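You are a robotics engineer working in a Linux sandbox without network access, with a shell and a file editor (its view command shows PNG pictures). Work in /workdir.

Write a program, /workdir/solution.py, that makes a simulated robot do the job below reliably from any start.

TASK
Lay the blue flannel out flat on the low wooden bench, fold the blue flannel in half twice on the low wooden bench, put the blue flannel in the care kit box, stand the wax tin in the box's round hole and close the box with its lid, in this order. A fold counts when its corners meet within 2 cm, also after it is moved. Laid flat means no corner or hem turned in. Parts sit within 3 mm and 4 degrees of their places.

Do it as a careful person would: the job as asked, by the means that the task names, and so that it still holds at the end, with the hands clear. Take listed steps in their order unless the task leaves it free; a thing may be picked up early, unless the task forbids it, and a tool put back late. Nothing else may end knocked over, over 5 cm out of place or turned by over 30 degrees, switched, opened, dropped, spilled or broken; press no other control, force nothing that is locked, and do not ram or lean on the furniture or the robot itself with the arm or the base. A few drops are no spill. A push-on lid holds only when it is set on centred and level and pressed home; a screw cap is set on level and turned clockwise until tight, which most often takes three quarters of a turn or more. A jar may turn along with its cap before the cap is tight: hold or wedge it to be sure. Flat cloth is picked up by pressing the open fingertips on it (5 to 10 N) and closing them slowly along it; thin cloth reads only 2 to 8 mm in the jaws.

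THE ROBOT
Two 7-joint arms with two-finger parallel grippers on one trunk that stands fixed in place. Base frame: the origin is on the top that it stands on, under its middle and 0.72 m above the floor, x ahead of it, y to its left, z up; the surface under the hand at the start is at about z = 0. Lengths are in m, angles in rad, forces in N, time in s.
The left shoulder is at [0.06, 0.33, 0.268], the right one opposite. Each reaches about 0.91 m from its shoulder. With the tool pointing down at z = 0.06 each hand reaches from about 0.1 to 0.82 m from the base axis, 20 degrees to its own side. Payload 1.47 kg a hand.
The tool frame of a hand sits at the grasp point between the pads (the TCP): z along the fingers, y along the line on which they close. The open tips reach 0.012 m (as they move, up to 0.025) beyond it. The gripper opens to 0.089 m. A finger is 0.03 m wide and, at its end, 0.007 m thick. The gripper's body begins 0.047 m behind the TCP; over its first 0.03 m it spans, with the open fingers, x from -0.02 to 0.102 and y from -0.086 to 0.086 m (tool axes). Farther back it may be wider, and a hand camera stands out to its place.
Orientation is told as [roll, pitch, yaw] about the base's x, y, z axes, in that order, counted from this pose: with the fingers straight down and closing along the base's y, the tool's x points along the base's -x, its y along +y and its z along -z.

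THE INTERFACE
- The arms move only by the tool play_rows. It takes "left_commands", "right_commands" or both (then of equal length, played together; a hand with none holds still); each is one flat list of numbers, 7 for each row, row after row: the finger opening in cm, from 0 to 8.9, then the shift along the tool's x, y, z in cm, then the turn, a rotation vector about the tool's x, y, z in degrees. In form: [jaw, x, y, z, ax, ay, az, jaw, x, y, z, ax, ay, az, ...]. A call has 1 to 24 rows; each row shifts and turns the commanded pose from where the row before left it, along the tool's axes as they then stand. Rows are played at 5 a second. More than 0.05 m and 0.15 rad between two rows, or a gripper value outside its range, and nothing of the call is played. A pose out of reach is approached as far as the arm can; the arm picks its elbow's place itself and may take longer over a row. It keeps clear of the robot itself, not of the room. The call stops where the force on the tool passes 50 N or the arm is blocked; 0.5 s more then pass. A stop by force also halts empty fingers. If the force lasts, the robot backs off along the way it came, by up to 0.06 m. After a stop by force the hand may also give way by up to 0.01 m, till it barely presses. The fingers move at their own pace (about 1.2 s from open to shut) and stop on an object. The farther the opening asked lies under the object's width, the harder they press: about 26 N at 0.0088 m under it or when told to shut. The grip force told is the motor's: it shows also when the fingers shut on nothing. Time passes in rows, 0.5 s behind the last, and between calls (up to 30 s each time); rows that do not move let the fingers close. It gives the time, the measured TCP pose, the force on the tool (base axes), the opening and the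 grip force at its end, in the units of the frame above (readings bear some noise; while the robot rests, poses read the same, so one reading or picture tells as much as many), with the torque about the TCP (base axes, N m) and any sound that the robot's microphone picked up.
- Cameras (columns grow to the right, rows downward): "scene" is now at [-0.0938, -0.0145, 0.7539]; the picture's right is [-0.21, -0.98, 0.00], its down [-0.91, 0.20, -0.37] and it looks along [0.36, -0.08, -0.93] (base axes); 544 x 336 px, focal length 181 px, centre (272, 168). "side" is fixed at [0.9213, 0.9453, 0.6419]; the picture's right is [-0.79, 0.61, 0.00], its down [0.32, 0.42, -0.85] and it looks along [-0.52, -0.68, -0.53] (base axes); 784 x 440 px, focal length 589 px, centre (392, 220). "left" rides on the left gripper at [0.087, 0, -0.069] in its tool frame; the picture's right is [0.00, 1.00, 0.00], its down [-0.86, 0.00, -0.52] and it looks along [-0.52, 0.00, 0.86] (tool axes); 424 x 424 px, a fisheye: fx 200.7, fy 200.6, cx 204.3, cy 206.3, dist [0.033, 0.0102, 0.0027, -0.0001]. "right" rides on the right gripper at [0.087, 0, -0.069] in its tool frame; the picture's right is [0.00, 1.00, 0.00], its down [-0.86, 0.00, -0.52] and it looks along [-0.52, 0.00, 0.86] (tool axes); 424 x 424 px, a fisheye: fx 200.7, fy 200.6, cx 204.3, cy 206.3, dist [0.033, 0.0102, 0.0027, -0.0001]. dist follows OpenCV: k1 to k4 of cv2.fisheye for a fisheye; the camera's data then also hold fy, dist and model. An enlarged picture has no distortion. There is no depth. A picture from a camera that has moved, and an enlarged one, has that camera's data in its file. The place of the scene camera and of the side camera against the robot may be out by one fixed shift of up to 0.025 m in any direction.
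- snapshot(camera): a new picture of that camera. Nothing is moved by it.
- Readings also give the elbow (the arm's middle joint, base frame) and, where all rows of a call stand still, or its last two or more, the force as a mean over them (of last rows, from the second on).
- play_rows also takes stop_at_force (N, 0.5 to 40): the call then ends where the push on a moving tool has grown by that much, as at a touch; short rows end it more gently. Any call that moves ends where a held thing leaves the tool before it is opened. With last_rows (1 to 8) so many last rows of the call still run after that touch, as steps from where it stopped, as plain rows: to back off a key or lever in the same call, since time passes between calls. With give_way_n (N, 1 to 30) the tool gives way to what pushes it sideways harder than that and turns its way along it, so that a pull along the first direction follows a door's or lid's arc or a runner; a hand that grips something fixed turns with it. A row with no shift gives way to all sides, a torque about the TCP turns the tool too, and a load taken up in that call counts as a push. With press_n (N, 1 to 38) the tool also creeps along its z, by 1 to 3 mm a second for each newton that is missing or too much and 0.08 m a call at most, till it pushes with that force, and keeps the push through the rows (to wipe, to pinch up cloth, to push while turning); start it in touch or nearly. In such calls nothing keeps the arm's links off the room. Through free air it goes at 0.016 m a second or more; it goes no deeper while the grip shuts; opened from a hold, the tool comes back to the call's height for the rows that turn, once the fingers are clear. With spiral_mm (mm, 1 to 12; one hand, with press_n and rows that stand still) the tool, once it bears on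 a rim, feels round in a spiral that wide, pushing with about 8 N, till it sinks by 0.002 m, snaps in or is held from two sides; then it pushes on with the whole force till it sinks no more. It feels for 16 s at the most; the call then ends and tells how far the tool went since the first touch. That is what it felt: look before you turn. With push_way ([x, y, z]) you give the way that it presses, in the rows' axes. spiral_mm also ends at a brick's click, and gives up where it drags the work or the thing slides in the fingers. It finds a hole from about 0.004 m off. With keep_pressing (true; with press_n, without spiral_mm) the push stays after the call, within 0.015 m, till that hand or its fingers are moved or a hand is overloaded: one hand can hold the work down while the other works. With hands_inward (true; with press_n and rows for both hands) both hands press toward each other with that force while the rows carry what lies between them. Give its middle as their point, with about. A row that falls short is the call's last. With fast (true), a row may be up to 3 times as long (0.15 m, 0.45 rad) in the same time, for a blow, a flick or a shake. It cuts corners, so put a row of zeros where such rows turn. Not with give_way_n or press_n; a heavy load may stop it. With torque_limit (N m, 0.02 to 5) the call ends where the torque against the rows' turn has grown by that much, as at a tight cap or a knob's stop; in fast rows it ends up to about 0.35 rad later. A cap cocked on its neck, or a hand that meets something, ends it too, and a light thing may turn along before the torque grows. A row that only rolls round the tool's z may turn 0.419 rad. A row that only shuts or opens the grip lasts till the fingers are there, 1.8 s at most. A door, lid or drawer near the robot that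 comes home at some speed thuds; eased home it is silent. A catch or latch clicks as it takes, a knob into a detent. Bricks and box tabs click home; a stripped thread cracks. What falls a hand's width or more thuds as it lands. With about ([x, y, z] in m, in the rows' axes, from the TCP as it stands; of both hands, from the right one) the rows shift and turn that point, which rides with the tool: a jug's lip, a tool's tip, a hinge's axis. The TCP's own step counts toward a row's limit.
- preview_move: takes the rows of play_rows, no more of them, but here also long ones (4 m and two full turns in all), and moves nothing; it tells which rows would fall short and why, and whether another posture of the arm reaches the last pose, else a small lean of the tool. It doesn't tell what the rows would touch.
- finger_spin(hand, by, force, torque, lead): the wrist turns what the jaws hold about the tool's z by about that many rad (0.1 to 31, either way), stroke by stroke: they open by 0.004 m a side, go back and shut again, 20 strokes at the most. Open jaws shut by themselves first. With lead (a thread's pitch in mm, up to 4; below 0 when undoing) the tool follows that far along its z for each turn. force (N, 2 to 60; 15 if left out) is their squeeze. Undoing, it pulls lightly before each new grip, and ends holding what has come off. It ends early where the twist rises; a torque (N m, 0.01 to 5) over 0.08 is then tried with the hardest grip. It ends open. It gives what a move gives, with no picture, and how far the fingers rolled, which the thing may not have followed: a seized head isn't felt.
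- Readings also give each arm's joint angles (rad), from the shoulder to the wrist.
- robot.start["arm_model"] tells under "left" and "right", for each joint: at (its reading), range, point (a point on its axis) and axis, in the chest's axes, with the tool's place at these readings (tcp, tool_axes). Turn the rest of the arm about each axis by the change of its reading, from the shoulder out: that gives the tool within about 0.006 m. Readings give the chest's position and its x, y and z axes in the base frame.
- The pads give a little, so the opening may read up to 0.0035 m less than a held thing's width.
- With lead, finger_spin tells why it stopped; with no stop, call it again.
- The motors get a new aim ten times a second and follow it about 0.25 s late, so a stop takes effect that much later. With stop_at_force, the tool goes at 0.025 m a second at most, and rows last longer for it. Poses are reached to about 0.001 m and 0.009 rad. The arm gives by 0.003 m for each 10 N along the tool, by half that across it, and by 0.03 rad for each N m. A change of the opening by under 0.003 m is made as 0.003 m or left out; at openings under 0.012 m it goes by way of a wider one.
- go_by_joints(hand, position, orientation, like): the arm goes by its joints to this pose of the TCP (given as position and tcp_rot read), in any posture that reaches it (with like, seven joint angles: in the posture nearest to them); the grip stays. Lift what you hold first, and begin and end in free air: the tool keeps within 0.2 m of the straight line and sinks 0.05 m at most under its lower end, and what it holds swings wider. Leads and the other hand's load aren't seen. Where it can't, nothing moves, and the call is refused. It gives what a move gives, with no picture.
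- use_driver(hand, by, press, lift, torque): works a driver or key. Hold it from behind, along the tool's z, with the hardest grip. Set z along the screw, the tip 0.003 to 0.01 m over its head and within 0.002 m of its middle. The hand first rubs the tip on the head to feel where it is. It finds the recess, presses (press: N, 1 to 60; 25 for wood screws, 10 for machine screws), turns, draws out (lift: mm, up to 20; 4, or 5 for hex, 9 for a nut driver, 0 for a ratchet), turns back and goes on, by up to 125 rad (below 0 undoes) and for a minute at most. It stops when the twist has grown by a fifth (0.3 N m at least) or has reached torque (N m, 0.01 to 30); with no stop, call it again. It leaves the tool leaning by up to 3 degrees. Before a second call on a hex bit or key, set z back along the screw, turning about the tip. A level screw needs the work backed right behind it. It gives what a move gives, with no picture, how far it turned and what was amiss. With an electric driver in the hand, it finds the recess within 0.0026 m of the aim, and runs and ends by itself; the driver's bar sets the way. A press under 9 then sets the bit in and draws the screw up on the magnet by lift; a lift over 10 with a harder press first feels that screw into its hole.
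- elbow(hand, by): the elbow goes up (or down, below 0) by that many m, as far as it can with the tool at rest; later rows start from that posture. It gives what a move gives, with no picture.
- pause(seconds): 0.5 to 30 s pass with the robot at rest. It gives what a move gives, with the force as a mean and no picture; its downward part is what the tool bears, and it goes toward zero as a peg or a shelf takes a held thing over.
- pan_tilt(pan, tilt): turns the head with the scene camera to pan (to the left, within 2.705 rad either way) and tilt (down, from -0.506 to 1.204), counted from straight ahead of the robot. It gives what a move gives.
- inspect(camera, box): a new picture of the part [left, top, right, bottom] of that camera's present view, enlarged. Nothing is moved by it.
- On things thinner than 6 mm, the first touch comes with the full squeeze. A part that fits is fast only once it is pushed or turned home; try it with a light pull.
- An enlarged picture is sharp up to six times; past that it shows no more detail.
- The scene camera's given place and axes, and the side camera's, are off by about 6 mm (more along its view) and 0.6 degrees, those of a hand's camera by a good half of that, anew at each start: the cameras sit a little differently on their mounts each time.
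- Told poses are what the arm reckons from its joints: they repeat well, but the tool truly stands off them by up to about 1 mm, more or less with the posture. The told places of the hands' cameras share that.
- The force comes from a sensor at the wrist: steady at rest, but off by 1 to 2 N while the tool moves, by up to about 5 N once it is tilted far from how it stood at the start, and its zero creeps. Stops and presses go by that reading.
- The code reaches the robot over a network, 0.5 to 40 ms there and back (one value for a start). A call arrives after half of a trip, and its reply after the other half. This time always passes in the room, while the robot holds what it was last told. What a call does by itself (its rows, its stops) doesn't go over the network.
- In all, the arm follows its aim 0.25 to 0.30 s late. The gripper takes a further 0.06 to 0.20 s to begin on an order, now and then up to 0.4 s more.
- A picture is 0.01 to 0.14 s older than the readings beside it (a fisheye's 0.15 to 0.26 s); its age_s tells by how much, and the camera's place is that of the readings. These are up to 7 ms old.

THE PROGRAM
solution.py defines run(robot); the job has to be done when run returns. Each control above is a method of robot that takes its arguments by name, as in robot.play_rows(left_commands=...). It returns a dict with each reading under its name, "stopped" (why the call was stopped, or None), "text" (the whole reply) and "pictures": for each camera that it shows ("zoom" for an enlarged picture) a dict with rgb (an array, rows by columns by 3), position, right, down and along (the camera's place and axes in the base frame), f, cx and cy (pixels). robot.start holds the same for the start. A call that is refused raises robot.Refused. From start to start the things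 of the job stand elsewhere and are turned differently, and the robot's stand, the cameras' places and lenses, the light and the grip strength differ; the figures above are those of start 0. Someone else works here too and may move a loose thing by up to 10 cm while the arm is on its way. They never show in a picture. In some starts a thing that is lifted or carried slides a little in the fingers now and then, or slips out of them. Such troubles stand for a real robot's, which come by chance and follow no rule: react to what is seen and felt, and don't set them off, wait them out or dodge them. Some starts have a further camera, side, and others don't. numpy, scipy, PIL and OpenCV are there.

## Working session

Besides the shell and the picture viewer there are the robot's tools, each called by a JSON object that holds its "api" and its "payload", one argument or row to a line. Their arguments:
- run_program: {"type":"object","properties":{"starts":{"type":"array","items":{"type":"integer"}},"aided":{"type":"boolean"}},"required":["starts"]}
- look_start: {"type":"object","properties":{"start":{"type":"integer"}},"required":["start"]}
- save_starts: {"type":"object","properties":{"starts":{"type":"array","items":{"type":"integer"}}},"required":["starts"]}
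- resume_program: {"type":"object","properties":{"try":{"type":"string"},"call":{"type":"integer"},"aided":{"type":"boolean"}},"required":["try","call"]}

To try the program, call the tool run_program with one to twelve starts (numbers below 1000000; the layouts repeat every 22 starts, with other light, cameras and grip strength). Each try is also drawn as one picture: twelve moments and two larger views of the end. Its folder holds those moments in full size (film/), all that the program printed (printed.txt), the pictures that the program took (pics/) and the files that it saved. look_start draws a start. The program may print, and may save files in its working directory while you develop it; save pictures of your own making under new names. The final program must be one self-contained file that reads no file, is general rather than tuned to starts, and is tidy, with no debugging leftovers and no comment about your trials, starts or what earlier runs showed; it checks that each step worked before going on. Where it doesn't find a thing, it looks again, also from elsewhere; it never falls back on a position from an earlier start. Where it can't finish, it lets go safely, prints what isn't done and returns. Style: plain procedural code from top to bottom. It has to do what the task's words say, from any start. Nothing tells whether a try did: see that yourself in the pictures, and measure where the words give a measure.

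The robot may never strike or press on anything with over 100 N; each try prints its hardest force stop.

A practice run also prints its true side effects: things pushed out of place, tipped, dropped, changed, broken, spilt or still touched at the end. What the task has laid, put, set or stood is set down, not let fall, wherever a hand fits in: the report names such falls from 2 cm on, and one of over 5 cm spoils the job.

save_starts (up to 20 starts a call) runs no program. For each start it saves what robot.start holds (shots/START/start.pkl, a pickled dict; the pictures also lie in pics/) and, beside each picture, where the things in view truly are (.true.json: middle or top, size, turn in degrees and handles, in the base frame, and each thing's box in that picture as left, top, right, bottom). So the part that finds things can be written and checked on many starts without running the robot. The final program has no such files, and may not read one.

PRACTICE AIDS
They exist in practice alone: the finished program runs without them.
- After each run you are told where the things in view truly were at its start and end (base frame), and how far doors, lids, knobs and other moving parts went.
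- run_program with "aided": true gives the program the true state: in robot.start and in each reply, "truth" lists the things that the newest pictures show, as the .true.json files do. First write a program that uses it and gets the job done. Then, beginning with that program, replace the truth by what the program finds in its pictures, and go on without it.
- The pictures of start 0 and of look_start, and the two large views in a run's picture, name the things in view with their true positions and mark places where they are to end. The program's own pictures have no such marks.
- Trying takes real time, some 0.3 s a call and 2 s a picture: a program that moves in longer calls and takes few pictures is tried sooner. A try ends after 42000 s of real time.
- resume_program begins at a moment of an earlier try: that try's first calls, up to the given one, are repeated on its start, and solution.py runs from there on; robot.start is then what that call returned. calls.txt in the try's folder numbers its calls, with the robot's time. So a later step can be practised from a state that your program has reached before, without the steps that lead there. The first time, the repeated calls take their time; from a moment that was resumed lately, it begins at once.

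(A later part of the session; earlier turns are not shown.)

```bash
cd /workdir; cat src/head.py src/devlog.py src/e7.py src/motion.py
```

```text
from itertools import combinations, permutations, product

import cv2
import numpy as np
from scipy.ndimage import gaussian_filter1d, map_coordinates, maximum_filter1d
from scipy.optimize import least_squares
from scipy.spatial.transform import Rotation as Rot

HALF_PX = 0.5
HANDS = ("left", "right")
SHOULDER = {"left": np.array([0.06, 0.33]), "right": np.array([0.06, -0.33])}
FINGERS_DOWN = np.diag([-1.0, 1.0, -1.0])
TIP = 0.025                      # the shut fingertips lie this far beyond the TCP
OPEN = 0.089
SIDE = 0.295                     # of the square flannel
ABSENT = 9.0                     # the height, in a plan, of a hand that is not there yet
CREASE = SIDE / 4 - 0.008        # from the middle of a fold to the fingertips that lay its crease down

ROBOT = {}                       # the robot and its newest readings
JAW = {"left": OPEN, "right": OPEN}
AT = {}                          # where the things were last seen


class Trouble(Exception):
    """A step that could not be finished."""

import pickle, time, traceback
np.set_printoptions(precision=4, suppress=True, linewidth=200)
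EVENTS = []
TAG = [""]
SIDECAM = {}
T0 = time.time()

def log(*a):
    with open("log.txt", "a") as f:
        print(f"[{ROBOT.get('clock', 0):6.1f} {time.time() - T0:5.0f}]", *a, file=f)

def note_picture(pic):
    EVENTS.append({"tag": TAG[0], "camera": pic["camera"], "position": pic["position"], "cx": pic["cx"], "clock": ROBOT["clock"], "truth": ROBOT.get("truth"),
                   "mount": {k: v.copy() for k, v in MOUNT.items()}, "pose": {h: measured(h) for h in HANDS}})
    pickle.dump(EVENTS, open("events.pkl", "wb"))

def truth(name):
    for e in [ROBOT] + EVENTS[::-1] + [ROBOT["robot"].start]:
        for t in e.get("truth") or []:
            if t["name"] == name:
                return t

def show(tag, *hands):
    for h in hands or HANDS:
        log(tag, h, measured(h), "F", ROBOT[h + "_wrist_force"], "w", ROBOT[h + "_grip_width"], ROBOT[h + "_grasp_force"], "q", ROBOT[h + "_joint angles"])

def spy(tag, point, size=0.2):
    start = SIDECAM or ROBOT["robot"].start["pictures"]
    if "side" not in start:
        return
    TAG[0] = tag
    pic = start["side"]
    u, v = project(pic, point)
    r = size * pic["f"] / np.linalg.norm(point - pic["position"])
    box = np.clip([u - r, v - r * 0.56, u + r, v + r * 0.56], 0, [784, 440, 784, 440])
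    if box[2] - box[0] > 20 and box[3] - box[1] > 10:
        picture("side", box)
    t = truth("blue flannel")
    log(tag, "true", t["own_corners"], t["top_z"], t["lies_open"])

STAT = []
V = {}

def check(name, place, share):
    t = truth({"box": "care kit box", "lid": "maple box lid", "tin": "red wax tin"}[name])
    if t:
        log("check", name, TAG[0], "share %.2f" % share, "err mm", ((place[:2] - t["centre"][:2]) * 1000).round(1), "deg", np.degrees(wrap(place[2] - np.radians(t["yaw"]), np.pi)).round(1) * (name != "tin"),
            "z", place[3].round(4), place[4:], "true", t["centre"], t["tilt"])

def cloth_stat(shown, view):
    t = truth("blue flannel")
    text = "\n %.0fs s%s a%.2f" % (ROBOT["clock"], shown, view["area"] / SIDE**2)
    if t:
        oc = np.array(t["own_corners"])
        d = np.sort(np.linalg.norm(oc[:, None] - oc[None], axis=-1)[np.triu_indices(4, 1)])
        log("seen", shown, "true", t["own_corners"], t["lies_open"], t["top_z"])
        d = (d * 1000).round().astype(int)
        text += " %s o%.2f z%.0f" % (d[-1:] if d[-1] < 120 else d[:2] if d[1] < 120 else d[:4], t["lies_open"], t["top_z"] * 1000)
    STAT.append(text + ":")

def note_bite(hands):
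    for hand in hands:
        show("bite", hand)
    STAT.append("/".join("%s%.1f" % (hand[0], width(hand) * 1000) for hand in hands))

def corner_name(point):
    t = truth("blue flannel")
    if not t:
        return "?"
    d = np.linalg.norm(np.array(t["own_corners"])[:, :2] - point, axis=1)
    return str(d.argmin()) if d.min() < 0.012 else "x"

def note_corners(corners):
    log("corners", [(corner_name(c["point"]), c["point"], round(c["doubt"], 1)) for c in corners])

def note_pair(corners, first, held):
    STAT.append("pair(%s)" % " ".join(h[0] + corner_name(corners[h]["point"]) + "*" * (h == first) for h in HANDS) + "drag%.0f" % (1000 * np.linalg.norm(held[:2] - corners[first]["grip"][:2])))

def note_trouble(trouble):
    log(traceback.format_exc())
    STAT.append("!! " + str(trouble).replace("the commanded pose", "|").split("|")[0][:90])

def note_call(name):
    if name not in ("snapshot", "inspect"):
        with open("moves.txt", "a") as f:
            print("%.1f" % ROBOT["clock"], name, *[x for h in HANDS for x in (h[0], measured(h)[:4].round(3), np.round(ROBOT[h + "_joint angles"], 2), ROBOT[h + "_grip_width"], ROBOT[h + "_grasp_force"])], file=f)

def note_gather(grips, hem_hand=None):
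    TAG[0] = "gathered"
    for hand in HANDS:
        show("gathered", hand); log("torque", ROBOT[hand + "_torque"])
    picture(hem_hand or "left", (130, 200, 290, 360))
    t = truth("blue flannel")
    if t:
        a, b = grips["left"][:2], grips["right"][:2]
        oc = np.array(t["own_corners"])
        STAT.append("sym" + ",".join("%.0f" % (1000 * v) for v in cross(unit(a - b), oc[:, :2] - a)))

ORDER = XORDER

def run(robot):
    ROBOT.update(robot.start, robot=robot)
    k = int(np.argmin(np.linalg.norm(np.array(ORDER) - robot.start["left_position"], axis=1)))
    V.update({"inset": 0.013, "inside": 0.032, "limit": 310, "go on": 0, "tries": 4, "hemward": (0.5, 1)[k // 2 % 2], "start": (0.016, 0.024)[k // 4 % 2],
              "lab": k % 2, "n": k * 3, "order": ((1, 3, 0, 4), (3, 1, 4, 0), (0, 3, 1, 5))[k // 2 % 3]})
    V.update(XVAR)
    log(k, V); print("k", k)
    failed = False
    for part in (survey, pack_flannel, lambda: persist(place_tin, "tin"), lambda: failed or persist(place_lid, "lid")):
        try:
            part()
        except Trouble as e:
            note_trouble(e); free_hands(); failed = True; V["tries"] = 2
            if part is pack_flannel and not V.get("go on"): break
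        except Exception:
            log(traceback.format_exc()); STAT.append(traceback.format_exc()[-150:])
            free_hands(); break
        STAT.append("@%.0f\n" % ROBOT["clock"])
    travel({})
    log("STAT", *STAT)
    print("real", round(time.time() - T0))

# ---------------------------------------------------------------- moving
# A pose is [x, y, z, yaw, lean x, lean y, opening]: the place of the shut fingertips, the unwrapped turn about the
# vertical, a lean as a level rotation vector, and the finger opening.

STILL = np.array([0.003, 0.003, 0.003, 0.02, 0.02, 0.02])


def call(name, **arguments):
    try:
        reply = getattr(ROBOT["robot"], name)(**arguments)
    except ROBOT["robot"].Refused as refusal:
        raise Trouble("refused: %s" % refusal)
    ROBOT.update(reply)
    note_call(name)
    return reply


def other(hand):
    return HANDS[hand == "left"]


def heading(angle):
    return np.stack([np.cos(angle), np.sin(angle)], -1)


def angle_of(v):
    return np.arctan2(v[..., 1], v[..., 0])


def wrap(angle, period=2 * np.pi):
    return (angle + period / 2) % period - period / 2


def left_of(v):
    return np.stack([-v[..., 1], v[..., 0]], -1)


def pose(xy, z, yaw, jaw, toward=(0.0, 0.0)):
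    """toward: the level direction that the wrist leans to, as long as the lean in rad."""
    xy, toward = np.asarray(xy, float), np.asarray(toward)
    return np.stack(np.broadcast_arrays(xy[..., 0], xy[..., 1], z, yaw, -toward[..., 1], toward[..., 0], jaw), -1)


def toward_of(p):
    return -left_of(p[..., 4:6])


def tool_axes(p):
    return (Rot.from_rotvec([p[4], p[5], 0]) * Rot.from_euler("z", p[3])).as_matrix() @ FINGERS_DOWN


def pose_of(tip, axes, about, jaw):
    """The pose of fingertips with these tool axes, its yaw within half a turn of about."""
    lean = np.cross([0, 0, 1.0], -axes[:, 2])
    lean = unit(lean) * np.arctan2(np.linalg.norm(lean), -axes[2, 2])
    upright = Rot.from_rotvec(-lean).as_matrix() @ axes @ FINGERS_DOWN
    return np.r_[tip, about + wrap(angle_of(upright[:2, 0]) - about), lean[:2], jaw]


def measured(hand):
    axes = Rot.from_euler("xyz", ROBOT[hand + "_tcp_rot"]).as_matrix() @ FINGERS_DOWN
    tip = np.array(ROBOT[hand + "_position"]) + TIP * axes[:, 2]
    wrist = ROBOT[hand + "_joint angles"][6] * (1 if hand == "left" else -1)
    return pose_of(tip, axes, angle_of(tip[:2] - SHOULDER[hand]) - np.pi + wrist, JAW[hand])


def width(hand):
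    return ROBOT[hand + "_grip_width"]


def holds(hand):
    return JAW[hand] == 0 and width(hand) > 0.0008


def must(stopped):
    if stopped:
        raise Trouble(stopped)


def changed(p, xy=None, z=None, yaw=None, jaw=None, toward=None):
    return pose(p[:2] if xy is None else xy, p[2] if z is None else z, p[3] if yaw is None else yaw,
                p[6] if jaw is None else jaw, toward_of(p) if toward is None else toward)


def play(tracks, **options):
    """Plays rows of poses, one list for each hand that moves."""
    rows = {}
    for hand, track in tracks.items():
        track = [measured(hand)] + list(track)
        axes = [tool_axes(p) for p in track]
        tcp = [p[:3] - TIP * a[:, 2] for p, a in zip(track, axes)]
        rows[hand] = [[np.clip(track[k + 1][6], 0, OPEN) * 100, *(axes[k].T @ (tcp[k + 1] - tcp[k]) * 100),
                       *Rot.from_matrix(axes[k].T @ axes[k + 1]).as_rotvec(degrees=True)] for k in range(len(track) - 1)]
    for first in range(0, len(rows[hand]), 24):
        part = {hand: np.round(r[first:first + 24], 4) for hand, r in rows.items()}
        reply = call("play_rows", **{hand + "_commands": r.ravel().tolist() for hand, r in part.items()}, **options)
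        JAW.update({hand: r[-1, 0] / 100 for hand, r in part.items()})
        if reply["stopped"]:
            log("stopped", reply["stopped"])
            return reply["stopped"]
    for hand, track in tracks.items():
        if np.linalg.norm((measured(hand) - track[-1])[:3]) > 0.012 and "press_n" not in options:
            log("fell short", hand, track[-1], reply["text"])
            return "the %s hand fell short" % hand
    return None


def move(paths, step=0.04, turn=0.13, jaw_step=1.0, rest=0, **options):
    """Moves one hand or both through the given poses in straight lines; tells why it was stopped, if it was."""
    paths = {hand: np.vstack([measured(hand), path]) for hand, path in paths.items()}
    tracks = {hand: [] for hand in paths}
    steps = np.broadcast_to(step, len(next(iter(paths.values()))) - 1)
    for k, length in enumerate(steps):
        count = 1
        for path in paths.values():
            d = path[k + 1] - path[k]
            count = max(count, np.linalg.norm(d[:3]) / length, np.linalg.norm(d[3:6]) / turn, abs(d[6]) / jaw_step)
        count = int(np.ceil(count - 1e-6))
        for hand, path in paths.items():
            tracks[hand] += list(np.linspace(path[k], path[k + 1], count + 1)[1:])
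    return play({hand: track + track[-1:] * rest for hand, track in tracks.items()}, **options)


def segment_gap(a, b, c, d):
    """Distance between the segments ab and cd; below zero where they cross."""
    def to_segment(p, s, t):
        along = np.clip(((p - s) * (t - s)).sum(-1) / (((t - s) ** 2).sum(-1) + 1e-12), 0, 1)
        return np.linalg.norm(p - s - along[..., None] * (t - s), axis=-1)
    gap = np.minimum(np.minimum(to_segment(a, c, d), to_segment(b, c, d)), np.minimum(to_segment(c, a, b), to_segment(d, a, b)))
    crossing = (cross(b - a, c - a) * cross(b - a, d - a) < 0) & (cross(d - c, a - c) * cross(d - c, b - c) < 0)
    return np.where(crossing, -gap, gap)


def reach_room(hand, xy, leaning=0.0):
    """How far inside its working range a hand is at this place: upright, or reaching that much farther by leaning."""
    out = np.linalg.norm(xy - SHOULDER[hand], axis=-1)
    return np.min([0.71 + leaning - out, out - 0.25, np.linalg.norm(xy - SHOULDER[other(hand)], axis=-1) - 0.19, np.linalg.norm(xy, axis=-1) - 0.16], 0)


def pair_room(left, right):
    apart = segment_gap(SHOULDER["left"], left, SHOULDER["right"], right) - 0.10
    return np.minimum(np.minimum(reach_room("left", left), reach_room("right", right)), apart)


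def hand_balls(hand, p):
    """Balls that enclose a hand and its forearm: centres and radii."""
    linkage = 0.025 + p[6] / 2
    local = np.array([[0, 0, -0.015, 0.02], [0, linkage, -0.06, 0.02], [0, -linkage, -0.06, 0.02], [0, 0.02, -0.1, 0.04],
                      [0, -0.02, -0.1, 0.04], [0, 0.02, -0.14, 0.04], [0, -0.02, -0.14, 0.04], [0, 0, -0.2, 0.047], [0, 0, -0.26, 0.05],
                      [0.094, 0, -0.11, 0.025], [0.06, 0, -0.135, 0.015], [-0.036, 0, -0.125, 0.023]])
    centres = p[:3] + local[:, :3] @ tool_axes(p).T
    back = np.r_[SHOULDER[hand], 0.55] - centres[8]
    forearm = centres[8] + np.outer([0.076, 0.15, 0.22, 0.29], unit(back))
    return np.vstack([centres, forearm]), np.r_[local[:, 3], [0.058] * 4]


def hands_gap(left, right):
    (a, ra), (b, rb) = hand_balls("left", left), hand_balls("right", right)
    return (np.linalg.norm(a[:, None] - b[None], axis=-1) - ra[:, None] - rb[None]).min()


def way_gap(left, right):
    """The least gap between the hands along two paths that are followed together."""
    return min(hands_gap(a, b) for k in range(len(left) - 1)
               for a, b in zip(np.linspace(left[k], left[k + 1], 9), np.linspace(right[k], right[k + 1], 9)))


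def wrist_turn(hand, p):
    """About how far the last joint is turned from its middle in a pose."""
    out = p[..., :2] - SHOULDER[hand]
    return p[..., 3] - angle_of(out) + np.pi - 1.6 * cross(out, toward_of(p)) / np.linalg.norm(out, axis=-1)


def wrist_room(hand, path):
    """How far the wrist stays from the ends of its turn along a path."""
    return 3.05 - np.abs(wrist_turn(hand, np.asarray(path))).max()


def leaned(hand, p):
    """The pose with the wrist leaned toward the shoulder as far as the reach asks."""
    out = p[:2] - SHOULDER[hand]
    short = np.linalg.norm(out) - (0.056 + np.sqrt(0.649**2 - (p[2] + 0.004) ** 2))
    return p if short <= 0 else changed(p, toward=-unit(out) * min(short / 0.24, 0.6))


def within_reach(hand, p):
    wrist = p[:3] - 0.325 * tool_axes(p)[:, 2]
    return np.hypot(np.linalg.norm(wrist[:2] - SHOULDER[hand]) - 0.076, wrist[2] - 0.321) < 0.645


def turned(path, by):
    return np.asarray(path) + [0, 0, 0, by, 0, 0, 0]


def best_turn(hand, path, period=np.pi):
    """The path with the hand turned by whole periods so that the wrist has room and least to turn."""
    now = measured(hand)[3]
    choices = [turned(path, k * period) for k in range(-8, 9)]
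    return min(choices, key=lambda c: abs(np.atleast_2d(c)[0, 3] - now) - 30 * min(wrist_room(hand, c) - 0.4, 0))


def best_turns(paths):
    """As best_turn for two hands, which also have to keep clear of each other; None where they can't. A hand that holds
    something stays turned as it is."""
    choices = {hand: [c for c in (turned(paths[hand], k * np.pi) for k in ([0] if holds(hand) else range(-5, 6))) if wrist_room(hand, c) > 0.1]
               for hand in HANDS}
    best, least = None, np.inf
    for left, right in product(choices["left"], choices["right"]):
        gap = way_gap(left, right)
        cost = -300 * min(gap - 0.025, 0) + sum(abs(c[0, 3] - measured(hand)[3]) - 20 * min(wrist_room(hand, c) - 0.4, 0)
                                                for hand, c in zip(HANDS, (left, right)))
        if gap > 0.004 and cost < least:
            best, least = {"left": left, "right": right}, cost
    return best


def within_turn(hand, xy, yaw):
    toward = angle_of(xy - SHOULDER[hand])
    return np.clip(yaw, toward - 5.6, toward - 0.65)


def parked(hand):
    xy, now = SHOULDER[hand] + 0.33 * heading(-0.6 if hand == "right" else 0.45), measured(hand)
    return pose(xy, 0.2, within_turn(hand, xy, now[3]), now[6])


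def arc(hand, start, end):
    """About the poses that a hand passes when its joints turn evenly from one pose to the other."""
    path, out = np.linspace(start, end, 12), np.array([start[:2], end[:2]]) - SHOULDER[hand]
    path[:, :2] = SHOULDER[hand] + np.linspace(*np.linalg.norm(out, axis=1), 12)[:, None] * heading(np.linspace(*angle_of(out), 12))
    return path


def go(hand, p):
    """Brings a hand to a pose by its joints, with the elbow above the line from the shoulder to the hand."""
    if (np.abs(p - measured(hand))[:6] < STILL).all() and abs(ROBOT[hand + "_joint angles"][2]) < 0.2:
        return
    axes, out, sign = tool_axes(p), angle_of(p[:2] - SHOULDER[hand]), -1 if hand == "left" else 1
    try:
        stopped = call("go_by_joints", hand=hand, position=(p[:3] - TIP * axes[:, 2]).tolist(),
                       orientation=Rot.from_matrix(axes @ FINGERS_DOWN).as_euler("xyz").tolist(),
                       like=[sign * out, 0.1, 0, 2.1, 0, 0.9, sign * (out - p[3] - np.pi)])["stopped"]
    except Trouble as refusal:
        log("refused", hand, p, refusal)
        STAT.append("refused")
        stopped = move({hand: arc(hand, measured(hand), changed(p, jaw=JAW[hand]))[1:]})
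    if stopped:
        raise Trouble("the %s hand was stopped on its way: %s" % (hand, stopped))


def route_gap(route):
    """The least gap between the hands when they go to these poses one after the other."""
    at, least = {hand: measured(hand) for hand in HANDS}, np.inf
    for hand, goal in route:
        for at[hand] in arc(hand, at[hand], goal)[1:]:
            least = min(least, hands_gap(at["left"], at["right"]))
    return least


def travel(goals):
    """Brings hands to new poses, well above the bench and clear of each other. An empty hand that has no goal steps aside."""
    goals = {**{hand: parked(hand) for hand in HANDS if not holds(hand)}, **goals}
    legs, aside = list(goals.items()), [(hand, parked(hand)) for hand in goals]
    routes = [before + after for before in ([], aside[:1], aside[1:], aside, aside[::-1]) for after in (legs, legs[::-1])]
    now = {hand: measured(hand) for hand in HANDS}
    last = hands_gap(*({**now, **goals}[hand] for hand in HANDS))
    route = max(routes, key=lambda route: min(route_gap(route), 0.03, last - 0.002))
    if route_gap(route) < min(0.0, hands_gap(now["left"], now["right"]) - 0.002):
        raise Trouble("the hands would meet")
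    for hand, goal in route:
        go(hand, goal)


def picture(camera, box=None):
    reply = call("snapshot", camera=camera) if box is None else call("inspect", camera=camera, box=[int(v) for v in box])
    pic = dict(reply["pictures"][camera if box is None else "zoom"], camera=camera)
    note_picture(pic)
    return pic


def enlarged(pic, points):
    """A new, enlarged picture of the part of a camera's present view that holds these points."""
    uv = project(pic, points)
    size = np.clip(np.ptp(uv, axis=0).max(), 72, 420)
    corner = np.clip((uv.min(0) + uv.max(0) - size) / 2, 0, 423 - size)
    return picture(pic["camera"], [*corner, *(corner.astype(int) + int(size))])


def look_pose(hand, xy, height, yaw, ahead=None, aside=0.0):
    """The pose that holds the hand's camera at this height with the place that far ahead of it and to its left, or as near
    to that as the robot's own body allows."""
    ahead = 0.13 * height if ahead is None else ahead
    xy = xy + (0.087 - ahead) * heading(yaw) - aside * left_of(heading(yaw))
    for post, least in ((np.zeros(2), 0.17), (SHOULDER[other(hand)], 0.23), (SHOULDER[hand], 0.25)):
        xy = post + unit(xy - post) * max(np.linalg.norm(xy - post), least)
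    return leaned(hand, pose(xy, height - 0.094, within_turn(hand, xy, yaw), OPEN))


def look_from(hand, p):
    travel({hand: p})
    play({hand: [changed(measured(hand), jaw=OPEN)]})
    return picture(hand)


def look_down(xy, height, yaw=None, **offsets):
    """A picture from the left hand above a place."""
    xy = np.asarray(xy, float)[:2]
    yaw = within_turn("left", xy, measured("left")[3] if yaw is None else yaw)
    return look_from("left", look_pose("left", xy, height, yaw, **offsets))
```

```bash
cd /workdir; cat src/clothact.py
```

```text
# ---------------------------------------------------------------- gripping the flannel

def come_down(grips):
    """From above onto the flannel, ready to stop at anything hard."""
    must(move({hand: changed(grip, z=0.05) for hand, grip in grips.items()}, jaw_step=0.02))
    if move(grips, step=0.01, stop_at_force=12):
        must(move(grips, step=0.005, stop_at_force=12))


def squeeze(tracks, press):
    """Presses the open fingertips on the cloth and shuts them along it."""
    if play({hand: track[:1] * 2 + track for hand, track in tracks.items()}, press_n=press):
        play({hand: [changed(measured(hand), jaw=min(p[6], width(hand))) for p in track] for hand, track in tracks.items()}, press_n=press)
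    for _ in range(2):
        if min(ROBOT[hand + "_grasp_force"] for hand in tracks) < 15:
            call("pause", seconds=0.6)
    note_bite(tracks)


def pinch(hand, grip):
    come_down({hand: grip})
    squeeze({hand: list(np.linspace(grip, changed(grip, jaw=0), 5))}, 7)


def with_opening(p, jaw):
    """The pose with another opening and the fingertips as high as before: wide open, the fingers reach less far."""
    return np.r_[p[:3] + tool_axes(p)[:, 2] * np.interp(jaw, (0.04, 0.06, 0.075, OPEN), (0, 0.004, 0.008, 0.013)), p[3:6], jaw]


def levelled(grips):
    """Presses the open fingertips on the cloth; returns the grips rolled so that both fingers of each hand bear alike."""
    free = {hand: np.array(ROBOT[hand + "_torque"]) for hand in grips}
    for _ in range(2):
        play({hand: [with_opening(grip, grip[6])] * 4 for hand, grip in grips.items()}, press_n=7)
        twist = {hand: (ROBOT[hand + "_torque"] - free[hand])[:2] @ heading(grip[3]) for hand, grip in grips.items()}
        log("twist", twist)
        grips = {hand: tipped(grip, -left_of(heading(grip[3])), 0.04 * twist[hand]) for hand, grip in grips.items()}
    return grips


def gather(grips, level=True):
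    """Pushes the flannel up into a ridge between the fingertips."""
    come_down({hand: with_opening(grip, grip[6]) for hand, grip in grips.items()})
    rows = round(max(grip[6] for grip in grips.values()) / 0.01)
    squeeze({hand: [with_opening(grip, jaw) for jaw in (*np.linspace(grip[6], 0.013, rows), 0)] for hand, grip in (levelled(grips) if level else grips).items()}, 7)


def scoop(hand, grip, inward):
    """One finger holds the layers down while the other pushes their edge up against it."""
    jaws = list(np.arange(grip[6], 0.0125, -0.005)) + [0.0, 0.0]
    shut = [0.0] + [grip[6] - max(jaw, 0.007) for jaw in jaws[:-1]]
    come_down({hand: grip})
    squeeze({hand: [changed(grip, xy=grip[:2] + inward * by / 2, jaw=jaw) for jaw, by in zip(jaws, shut)]}, 8)


def let_go(hands, opening=0.04, press=3):
    """Opens the fingers while they press, which flattens what they held, and draws the hands up."""
    jaws = [0, 0, 0, *np.linspace(0.0133, opening, round(opening / 0.013))]
    play({hand: [with_opening(measured(hand), jaw) for jaw in jaws] for hand in hands}, press_n=press)
    must(move({hand: [changed(measured(hand), z=0.035), leaned(hand, changed(measured(hand), z=0.1, toward=(0, 0)))] for hand in hands}, step=[0.015, 0.04]))


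def free_hands():
    """Sets down whatever the hands hold, opens them and raises them, away from the other arm's shoulder."""
    for hand in sorted(HANDS, key=lambda hand: np.linalg.norm(measured(hand)[:2] - SHOULDER[other(hand)])):
        if holds(hand) and not holds(other(hand)):
            move({hand: changed(measured(hand), z=0.007)}, step=0.02, stop_at_force=5)
        if JAW[hand] == 0:
            move({hand: changed(measured(hand), jaw=width(hand) + 0.025)}, rest=2)
        p = measured(hand)
        out = p[:2] - SHOULDER[other(hand)]
        if p[2] < 0.09 or np.linalg.norm(out) < 0.22:
            clear = changed(p, xy=p[:2] + unit(out) * max(0.26 - np.linalg.norm(out), 0), z=max(p[2], 0.12), toward=(0, 0))
            move({hand: leaned(hand, clear)}, step=0.02, stop_at_force=20)


# ---------------------------------------------------------------- laying the flannel flat
# A corner has its point, its two hems, and a side: which of them leads to the corner that the other hand takes.

def carried(p, pivot, to, turn):
    """A pose after the flannel has been turned about the pivot and brought with it to another place."""
    return np.r_[to + spun(p[:2] - pivot, turn), p[2], p[3] + turn, spun(p[4:6], turn), p[6]]


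def carried_corner(corner, to):
    """A gripped corner as it lies when the hand has gone on to another pose."""
    grip, turn = corner["grip"], to[3] - corner["grip"][3]
    return dict(corner, grip=to, point=to[:2] + spun(corner["point"] - grip[:2], turn), hems=spun(corner["hems"], turn))


def with_grip(corner, misses):
    """The corner with a grip across a hem, the outer finger just off the cloth and the inner one clear of folds. After a
    miss it is the other hem, after more the bite is wider."""
    side, wider = corner["side"], 0.01 * min(misses // 2, 2)
    side ^= int(corner["runs"][1 - side] < min(40, corner["runs"][side])) ^ misses % 2
    hem = corner["hems"][side]
    return dict(corner, grip=pose(corner["point"] + 0.013 * hem + (V["inset"] + wider / 2) * left_of(hem) * (1 - 2 * side), 0.007, angle_of(hem), 0.04 + wider))


def dragged(hand, corner, anchor):
    """The hand's pose when it has dragged a gripped corner away from the anchor."""
    end = drag_end(hand, anchor, corner["grip"][:2])
    return pose(end, 0.02, corner["grip"][3] + wrap(angle_of(anchor - end) - angle_of(corner["hems"].sum(0))), 0)


def spread_plan(corners, first, held):
    """The paths of both hands till the flannel lies at the work place, or None. The first hand brings its corner to held
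    before the other takes its own."""
    trailing = 1 - 2 * corners["right"]["side"]
    centre, along = work_place(trailing)
    back = trailing * left_of(along)
    line = centre - back * (SIDE / 2 - 0.012)
    taken = {**corners, first: carried_corner(corners[first], held)}
    across = unit(taken["left"]["grip"][:2] - taken["right"]["grip"][:2])
    paths = {}
    for hand, sign in zip(HANDS, (1, -1)):
        grip, hem = taken[hand]["grip"], taken[hand]["hems"][taken[hand]["side"]]
        yaw = grip[3] + wrap(angle_of(-sign * across) - angle_of(hem)) + wrap(angle_of(along) - angle_of(across))
        taking = [corners[hand]["grip"], held, held] if hand == first else [changed(grip, z=ABSENT), changed(grip, z=0.1), grip]
        paths[hand] = taking + [changed(grip, xy=grip[:2] - 0.008 * sign * across, z=0.12, jaw=0),
                                pose(line + 0.36 * back + 0.115 * sign * along, 0.275, yaw, 0), pose(line + 0.135 * sign * along, 0.01, yaw, 0)]
    paths = best_turns(paths)
    return paths and {"paths": paths, "centre": centre, "along": along, "back": back, "line": line}


def take_corner(hand, grip):
    """Tells whether the fingers got a sound bite."""
    travel({hand: changed(grip, z=0.1)})
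    pinch(hand, grip)
    if 0.0018 < width(hand) < 0.0078:
        return True
    let_go([hand], grip[6])
    return False


def first_corner(view, misses):
    """Chooses two neighbouring corners. Returns the hand that takes the surer one, the corners, the plan, and whether the
    second has to be looked for again once the first has been pulled."""
    found, outline = corners_around("left", view["outline"])
    lid_gaps = point_gaps(outline, footprint("lid"))
    under_lid = lid_gaps.min() < 0.012
    for doubt, a, b in neighbours(found, outline)[:8]:
        for corners in sorted(({"left": a, "right": b}, {"left": b, "right": a}), key=lambda c: -pair_room(c["left"]["point"], c["right"]["point"])):
            corners = {hand: with_grip(corner, misses) for hand, corner in corners.items()}
            room = {hand: min(finger_room(corner["grip"]) - 0.002, reach_room(hand, corner["point"], 0.04) + 0.02) for hand, corner in corners.items()}
            first = min(HANDS, key=lambda hand: corners[hand]["doubt"] + 100 * (room[hand] < 0) + 3.5 * (hand == "right")
                        + 8 * (under_lid and np.linalg.norm(corners[hand]["point"] - outline[lid_gaps.argmin()]) < 0.12))
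            if room[first] < 0 or corners[first]["doubt"] > 4.5:
                continue
            grip, away = corners[first]["grip"], corners[first]["grip"][:2] - corners[other(first)]["grip"][:2]
            if not under_lid and room[other(first)] > 0 and doubt < 6.5 and pair_room(corners["left"]["point"], corners["right"]["point"]) > -0.06:
                for pull in np.maximum(np.array([0.14, 0.18, 0.21, 0.24]) - np.linalg.norm(away), 0):
                    held = changed(grip, xy=grip[:2] + unit(away) * pull, z=0.012, jaw=0)
                    plan = finger_room(held) > 0 and spread_plan(corners, first, held)
                    if plan:
                        note_pair(corners, first, held)
                        return first, corners, plan, pull > 0.045
            tail = lid_gaps.argmin() if under_lid else np.linalg.norm(outline - grip[:2], axis=1).argmax()
            held = dragged(first, corners[first], outline[tail])
            moved = carried_corner(corners[first], held)
            hem = unit(moved["hems"].sum(0) + moved["hems"][moved["side"]])
            corners[other(first)] = with_grip({"point": moved["point"] + 0.28 * hem, "hems": np.array([-hem, -hem]), "runs": (0, 0), "side": 1 - moved["side"]}, 0)
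            plan = spread_plan(corners, first, held)
            log("pair", doubt, first, corners, held, bool(plan))
            if plan:
                note_pair(corners, first, held)
                return first, corners, plan, True
    raise Trouble("no corner can be taken")


def second_corner(first, corner, near, misses):
    """Looks with the free hand for the neighbour of the corner that the first hand holds."""
    hand, choices = other(first), []
    for found, side in product(corners_around(hand, rectangle(near, 0, (0.21, 0.21)))[0], (0, 1)):
        chord = corner["point"] - found["point"]
        misfit = max(np.linalg.norm(chord) - 0.305, 0) * 200 + max(0.23 - np.linalg.norm(chord), 0) * 20 + 2.5 * (1 - found["hems"][side] @ unit(chord))
        choices.append((found["doubt"] + misfit + 10 * min(np.linalg.norm(found["point"] - near), 0.1) + (side == corner["side"]), dict(found, side=side)))
    for (doubt, found), more in product(sorted(choices, key=lambda choice: choice[0]), (0, 1)):
        if doubt < 8 and np.linalg.norm(corner["point"] - found["point"]) > 0.12:
            corners = {first: dict(corner, side=1 - found["side"]), hand: with_grip(found, misses + more)}
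            plan = finger_room(corners[hand]["grip"]) > 0.002 and reach_room(hand, found["point"], 0.04) > -0.02 and spread_plan(corners, first, corner["grip"])
            log("second", doubt, corners[hand], bool(plan))
            if plan:
                note_pair(corners, first, corner["grip"])
                return corners, plan
    raise Trouble("no second corner can be taken")


def trail(hand, end):
    """Lays what hangs from one hand out in a line, from above the anchor to the end."""
    must(move({hand: [leaned(hand, changed(end, xy=hanging_anchor(hand), z=0.3)), end]}, step=0.035))
    AT["flannel"] = (hanging_anchor(hand) + end[:2]) / 2


def hanging_anchor(hand):
    return work_place(-1)[0] + np.array([0.04, -0.17] if hand == "left" else [0.0, 0.19])


def pull_taut(plan):
    """Moves the raised hands apart till the hem between them pulls; returns half their distance."""
    tops, along = {hand: path[4] for hand, path in plan["paths"].items()}, plan["along"]
    middle, pulls = (tops["left"][:2] + tops["right"][:2]) / 2, []
    for half in (0.11, 0.119, 0.125, 0.129, 0.132, 0.135, 0.1375, 0.14, 0.1425):
        must(move({hand: leaned(hand, changed(tops[hand], xy=middle + sign * along * half)) for hand, sign in zip(HANDS, (1, -1))}))
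        pulls.append((np.array(ROBOT["right_wrist_force"]) - ROBOT["left_wrist_force"])[:2] @ along / 2)
        if pulls[-1] > min(pulls[0], 0.3) + 0.6:
            break
    log("span", 2 * half, np.round(pulls, 2))
    STAT.append("span%.0f" % (2000 * half))
    return half - 0.002 * (pulls[-1] > 2)


def lay_out(plan):
    """Lifts the flannel by the two corners held and lays it down, its lower hem grazing the bench so that it trails."""
    paths, along, back = plan["paths"], plan["along"], plan["back"]
    must(move({hand: path[3] for hand, path in paths.items()}, step=0.025))
    if not all(map(holds, HANDS)):
        raise Trouble("a corner slipped out of the fingers")
    half = pull_taut(plan)
    spy("taut", np.r_[plan["line"] + 0.3 * back, 0.15], 0.32)
    must(move({hand: [leaned(hand, changed(paths[hand][5], xy=plan["line"] + back * behind + sign * along * half, z=z))
                      for behind, z in ((0.22, 0.237), (0.03, 0.022), (0, 0.007))] for hand, sign in zip(HANDS, (1, -1))}, step=0.03))
    let_go(HANDS)
    AT["flannel"] = plan["centre"]


def spread(view, misses):
    """Takes the flannel by two neighbouring corners and lays it out. Where one slips, the other is kept."""
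    first, corners, plan, look_again = first_corner(view, misses)
    path = plan["paths"][first]
    corner, near, misses = dict(corners[first], grip=path[0]), corners[other(first)]["point"], 0
    if not take_corner(first, path[0]):
        return False
    must(move({first: [changed(p, z=0.012 + 0.018 * look_again, jaw=0) for p in path[:2]] + [path[1]]}, step=0.025))
    for _ in range(4):
        if look_again:
            corners, plan = second_corner(first, carried_corner(corner, measured(first)), near, misses)
        hand, look_again, corner = other(first), True, dict(corner, side=corners[first]["side"])
        corners = {first: corner, hand: dict(corners[hand], grip=plan["paths"][hand][2])}
        near = corners[hand]["point"]
        if not take_corner(hand, corners[hand]["grip"]):
            misses += 1
            continue
        try:
            lay_out(plan)
            return True
        except Trouble:
            STAT.append("slip")
            if holds("left") == holds("right"):
                raise
        first = "left" if holds("left") else "right"
        corner = corners[first]
        move({other(first): leaned(other(first), changed(measured(other(first)), z=max(measured(other(first))[2], 0.12), jaw=0.04))})
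        travel({})
        end = dragged(first, carried_corner(corner, measured(first)), hanging_anchor(first))
        end[3] = within_turn(first, end[:2], end[3])
        trail(first, end)
        near = end[:2] + 0.26 * unit(hanging_anchor(first) - end[:2])
    raise Trouble("the flannel would not spread")


def shake_out(view):
    """Lifts the flannel by its top layer, so that its folds fall open, and lays it down in a line. It is taken near its
    outline, or in the middle if it is drawn out already."""
    spots = view["points"][cv2.distanceTransform(view["mask"], cv2.DIST_L2, 3) > 18][::7, :2]
    gaps = np.array([point_gaps(spots, thing) for thing in things()])
    gaps[0] = np.abs(gaps[0] + WALL / 2)
    room = np.minimum(gaps.min(0) - 0.035, 0.75 - np.linalg.norm(spots - SHOULDER["left"], axis=1))
    outward = np.sign(0.18 - cv2.minEnclosingCircle(view["outline"].astype(np.float32))[1])
    spot = spots[(outward * np.linalg.norm(spots - view["centre"], axis=1) + 10 * np.minimum(room, 0)).argmax()]
    grip = best_turn("left", leaned("left", pose(spot, 0.01, angle_of(spot - view["centre"]), 0.036)))
    travel({"left": changed(grip, z=0.1)})
    pinch("left", grip)
    if not holds("left"):
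        raise Trouble("the fingers caught nothing")
    must(move({"left": leaned("left", changed(grip, z=0.2, jaw=0))}, step=0.03))
    anchor = hanging_anchor("left")
    end = drag_end("left", anchor, anchor)
    yaw = within_turn("left", end, grip[3])
    must(move({"left": leaned("left", pose((anchor + end) / 2, 0.41, yaw, 0))}, rest=4))
    trail("left", pose(end, 0.008, yaw, 0))
    let_go(["left"])


def smooth(view, done):
    """Strokes the two corners of a hem outward under the shut fingertips: of the shortest hem, and the next time of the
    opposite one. done holds the ways that the stroked hems faced."""
    corners = corners_of(view)
    lengths, outward = side_lengths(corners), [-left_of(unit(side)) for side in np.roll(corners, -1, 0) - corners]
    for k in np.argsort(outward @ done[-1] if len(done) % 2 else lengths):
        ends, paths = max(corners[[[k, (k + 1) % 4], [(k + 1) % 4, k]]], key=lambda ends: pair_room(*ends)), {}
        for hand, (end, far) in zip(HANDS, (ends, ends[::-1])):
            diagonal = unit(end - corners.mean(0))
            out = unit(diagonal + V["hemward"] * unit(end - far))
            stops = [leaned(hand, pose(end - V["start"] * diagonal + by * out, 0.007, angle_of(out) + np.pi / 2, 0))
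                     for by in np.arange(0, V["start"] + 0.012 + 0.6 * (SIDE - lengths[k]), 0.002)]
            free = np.cumprod([finger_room(p) > 0.002 and reach_room(hand, p[:2], 0.06) > 0 for p in stops]).sum()
            paths[hand] = [stops[0], stops[free - 1]] if free else None
        paths = all(paths.values()) and best_turns(paths)
        if paths:
            STAT.append("hem%.0f " % (1000 * lengths[k]) + "/".join("%s%s:%.0f" % (h[0], corner_name(e), 1000 * np.linalg.norm(paths[h][1, :2] - paths[h][0, :2])) for h, e in zip(HANDS, ends)))
            done.append(outward[k])
            travel({hand: leaned(hand, changed(path[0], z=0.08)) for hand, path in paths.items()})
            come_down({hand: path[0] for hand, path in paths.items()})
            play({hand: [path[0]] * 3 + list(np.linspace(path[0], path[1], 7)) for hand, path in paths.items()}, press_n=4)
            return must(move({hand: [changed(measured(hand), z=0.04), leaned(hand, changed(measured(hand), z=0.1, jaw=0.04))] for hand in HANDS}))
    raise Trouble("no hem can be stroked")


# ---------------------------------------------------------------- folding the flannel

def tipped(p, way, angle):
    """The pose with the wrist tipped along way about the fingertips."""
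    return pose_of(p[:3], Rot.from_rotvec(np.r_[left_of(way) * angle, 0]).as_matrix() @ tool_axes(p), p[3], p[6])


def leave_crease(hands, way, ahead, rise, opening):
    """Opens the fingers backward and draws the hands away forward, so that the crease lies down."""
    paths = {}
    for hand in hands:
        p = changed(measured(hand), jaw=0.016)
        closing = tool_axes(p)[:, 1]
        p[:3] -= 0.004 * closing * np.sign(closing[:2] @ way)
        away = changed(p, xy=p[:2] + ahead * way, z=p[2] + rise, jaw=opening)
        paths[hand] = [p, away, leaned(hand, changed(away, z=0.1, toward=(0, 0)))]
    must(move({hand: path[0] for hand, path in paths.items()}, rest=2))
    must(move({hand: path[1:] for hand, path in paths.items()}, step=[0.008, 0.03]))


def fold(grips, take, thick, tip, outlook, creases):
    """Takes the flannel on the line of the fold, lifts it till both halves hang, and lays them down together with the
    hands tipped forward. creases: the ways that the creases face which the flannel has already."""
    opening = grips["left"][6]
    hang = (SIDE - opening) / 2
    landing = ((hang + 0.08, hang + 0.029, 0), (hang - 0.01, hang - 0.015, 0.3 * tip), (0.025, 0.019 + thick, tip), (0, 0.008 + thick, tip))
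    middle, way, turn = landing_place(grips, landing, outlook)
    pivot, crease, paths = (grips["left"][:2] + grips["right"][:2]) / 2, middle + CREASE * way, {}
    share = next((share for share in (1, 0.8, 0.6, 0.4, 0.2) if all(
        within_reach(hand, tipped(carried(grip, pivot, crease + 0.035 * way, turn), way, share * landing[-1][2])) for hand, grip in grips.items())), 0)
    STAT.append("way%.0f turn%.0f tip%.2f" % (np.degrees(angle_of(way)), np.degrees(turn), share * landing[-1][2]))
    for hand, grip in grips.items():
        down = [tipped(changed(carried(grip, pivot, crease - behind * way, turn), z=z, jaw=0), way, share * tip) for behind, z, tip in landing]
        top = changed(grip, z=down[0][2], jaw=0)
        path = np.array([top, carried(top, pivot, (pivot + crease - landing[0][0] * way) / 2, turn / 2)] + down)
        paths[hand] = np.vstack([grip, path])
    paths = best_turns(paths)
    if paths is None:
        raise Trouble("the hands have no room to fold")
    log("fold paths", paths, way_gap(paths["left"], paths["right"]))
    travel({hand: changed(path[0], z=0.1) for hand, path in paths.items()})
    take({hand: path[0] for hand, path in paths.items()})
    spy("fold pinched", np.r_[pivot, 0.02], 0.17)
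    AT["flannel"], AT["creases"] = middle, [spun(known, turn) for known in creases] + [way]
    must(move({hand: path[1:4] for hand, path in paths.items()}, step=0.025, rest=2))
    note_bite(paths)
    spy("fold top", np.mean([path[3][:3] for path in paths.values()], 0) - [0, 0, 0.08], 0.2)
    must(move({hand: path[4:] for hand, path in paths.items()}, step=0.02))
    spy("fold landed", np.r_[middle, 0.01], 0.18)
    leave_crease(HANDS, way, opening / 2 + 0.013, 0.006, 0.036)


def take_single(grips):
    gather(grips)
    note_gather(grips)
    if not all(0.0015 < width(hand) < 0.008 for hand in HANDS):
        let_go(HANDS, grips["left"][6], 7)
        raise Trouble("the fingers got a poor bite")


GATHERS = ((0.032, 0.04, 0, 1, 0.25), (0.04, 0.04, 0, 1, 0.25), (0.05, 0.05, 0, 1, 0.25), (0.036, 0.05, 1, 1, 0.25), (0.045, 0.045, 1, 0, 0.25), (0.05, 0.07, 1, 1, 0.25), (0.04, 0.04, 0, 1, 0.12))


def gather_double(grips, hem_hand, n):
    hem, crease, seq, level, lean = GATHERS[n]
    STAT.append("\n   g%d" % n)
    grips = {hand: changed(grip, jaw=hem if hand == hem_hand else crease, toward=unit(toward_of(grip)) * lean) for hand, grip in grips.items()}
    for hands in ([other(hem_hand)], [hem_hand]) if seq else (HANDS,):
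        gather({hand: grips[hand] for hand in hands}, level)
    note_gather(grips, hem_hand)
    return max(hem, crease)


def take_double(grips, hem_hand):
    """Gathers both layers; a bite that is too thin holds only one, and one that is too thick is wedged and won't hold."""
    for n in V["order"]:
        opening = gather_double(grips, hem_hand, n)
        if 0.0034 < width(hem_hand) < 0.0068 and width(other(hem_hand)) > 0.003:
            return
        let_go(HANDS, opening, 7)
    raise Trouble("the fingers got a poor bite")


def fold_first(view):
    corners = corners_of(view)
    mids = (corners + np.roll(corners, -1, 0)) / 2
    k = max(range(4), key=lambda k: pair_room(mids[k], mids[k - 2]))
    along = unit(mids[k] - mids[k - 2])
    grips = {hand: pose(mid - sign * 0.012 * along, 0.007, angle_of(along), 0.045) for hand, mid, sign in zip(HANDS, (mids[k], mids[k - 2]), (1, -1))}
    fold(grips, take_single, 0.0015, 0.35, before_second, [])


def edge_toward(view, out, shift=0):
    """The middle of the side of the folded flannel that faces about this way, on its very edge, and the side's normal."""
    corners = corners_of(view)
    sides = np.roll(corners, -1, 0) - corners
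    k = cross(out, sides / side_lengths(corners)[:, None]).argmax()
    mid, out = corners[k] + sides[k] / 2 + shift, -left_of(unit(sides[k]))
    d = view["outline"] - mid
    near = (np.abs(cross(out, d)) < 0.02) & (np.abs(d @ out) < 0.04)
    return mid + out * np.median(d[near] @ out), out


def fold_second(view):
    crease, hem = (edge_toward(view, sign * AT["creases"][0])[0] for sign in (1, -1))
    middle, across = (crease + hem) / 2, unit(hem - crease)
    hem_hand = "left" if second_room(middle, across) > second_room(middle, -across) else "right"
    ends = {hem_hand: hem, other(hem_hand): crease}
    STAT.append("hem %s" % hem_hand[0])
    if V["lab"]:
        return lab_gathers(view, hem_hand, across)
    fold(side_by_side(ends, unit(ends["left"] - ends["right"])), lambda grips: take_double(grips, hem_hand), 0.0034, 0.55, before_box, AT["creases"][:1])


def lab_gathers(view, hem_hand, across):
    for u in (0.045, -0.045, 0.09, -0.09, 0):
        if ROBOT["clock"] > V["limit"] + 30:
            V["limit"] = -999
            return
        crease, hem = (edge_toward(view, sign * AT["creases"][0], u * left_of(across))[0] for sign in (1, -1))
        ends = {hem_hand: hem, other(hem_hand): crease}
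        paths = best_turns({hand: [changed(grip, z=0.1), grip] for hand, grip in side_by_side(ends, unit(ends["left"] - ends["right"])).items()})
        if paths and all(finger_room(path[1]) > 0.015 and within_reach(hand, path[0]) for hand, path in paths.items()):
            if all(np.abs(path[0] - measured(hand))[:4].max() < 0.3 for hand, path in paths.items()):
                must(move({hand: path[0] for hand, path in paths.items()}))
            else:
                travel({hand: path[0] for hand, path in paths.items()})
            V["n"] += 1
            opening = gather_double({hand: path[1] for hand, path in paths.items()}, hem_hand, V["n"] % len(GATHERS))
            STAT.append("u%.0f" % (1000 * u))
            let_go(HANDS, opening, 7)


def into_box(view):
    """Takes the folded flannel by its last crease and draws it low over the box's near wall onto the felt."""
    crease, out = edge_toward(view, AT["creases"][1])
    aside = -np.sign(left_of(out) @ AT["creases"][0]) * 0.015
    point, (felt, forward) = crease + aside * left_of(out), way_into_box()
    grip = pose(point - (V["inside"] - 0.01) / 2 * out, 0.01, angle_of(out) + np.pi / 2, V["inside"] + 0.01, 0.07 * out)
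    held = changed(grip, xy=point - 0.02 * out, z=0.04, jaw=0, toward=(0, 0))
    yaw = grip[3] + wrap(angle_of(forward) - angle_of(out))
    over = [leaned("left", pose(felt + aside * left_of(forward) + ahead * forward, z, yaw, 0))
            for ahead, z in ((-0.17, 0.035), (-0.135, 0.07), (-0.07, 0.07), (0.01, 0.05), (0.055, 0.016))]
    path = best_turn("left", [grip, held] + over)
    travel({"left": changed(path[0], z=0.1)})
    scoop("left", path[0], -out)
    must(move({"left": path[1]}, step=0.015, rest=2))
    note_bite(["left"])
    spy("scoop lifted", np.r_[point - 0.04 * out, 0.02], 0.12)
    if not holds("left"):
        raise Trouble("the fingers caught nothing")
    AT["flannel"], AT["creases"] = felt, [spun(way, yaw - grip[3]) for way in AT["creases"]]
    must(move({"left": path[2:]}, step=0.02))
    note_bite(["left"])
    spy("box landed", np.r_[felt, 0.03], 0.16)
    leave_crease(["left"], forward, 0.02, 0.025, 0.026)


def lies_in_box(view):
    return inside(rectangle(way_into_box()[0], AT["box"][2], (0.2, 0.2)), view["outline"]) > -0.003


def pack_flannel():
    """Looks at the flannel and does the next thing that it needs, till it lies in the box, folded twice."""
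    folds, expected, failures, spreads, misses, stroked, upset = -1, -1, 0, 0, 0, [], False
    while ROBOT["clock"] < V["limit"] + 60 * (expected == 2):
        try:
            if upset:
                free_hands()
                find_things(sweep(0))
            view, upset = see_flannel((0.39, 0.39, 0.33, 0.26)[expected + 1]), False
            shown = folds_shown(view, len(stroked) > 2)
            cloth_stat(shown, view)
            if V["lab"] and folds == 1:
                shown = 1
            if shown is None or shown > expected or (shown == 0 and len(stroked) < 2) or (shown == folds and failures > 3):
                shown = -1
            failures *= shown == folds
            folds, expected = shown, shown + 1
            if folds == 0:
                spreads = 0
                fold_first(view)
            elif folds == 1:
                stroked = []
                fold_second(view)
            elif folds == 2:
                expected = 2
                locate("box")
                if lies_in_box(view):
                    return
                into_box(view)
            elif view["area"] > 0.8 * SIDE**2 and squarely(view) and len(stroked) < 4 and failures < 2:
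                smooth(view, stroked)
            elif spreads > (1 if view["area"] < 0.62 * SIDE**2 else 4) or misses > 4 or point_gaps(view["outline"], footprint("box")).min() < -0.02:
                spreads, misses, stroked = 0, 0, []
                STAT.append("shake")
                shake_out(view)
            else:
                spreads, stroked = spreads + 1, []
                spreads, misses, failures = (spreads, 0, 0) if spread(view, misses) else (spreads - 1, misses + 1, 0)
        except Trouble as trouble:
            note_trouble(trouble)
            failures, upset = failures + 1, True
    raise Trouble("the flannel would not lie as it should")
```

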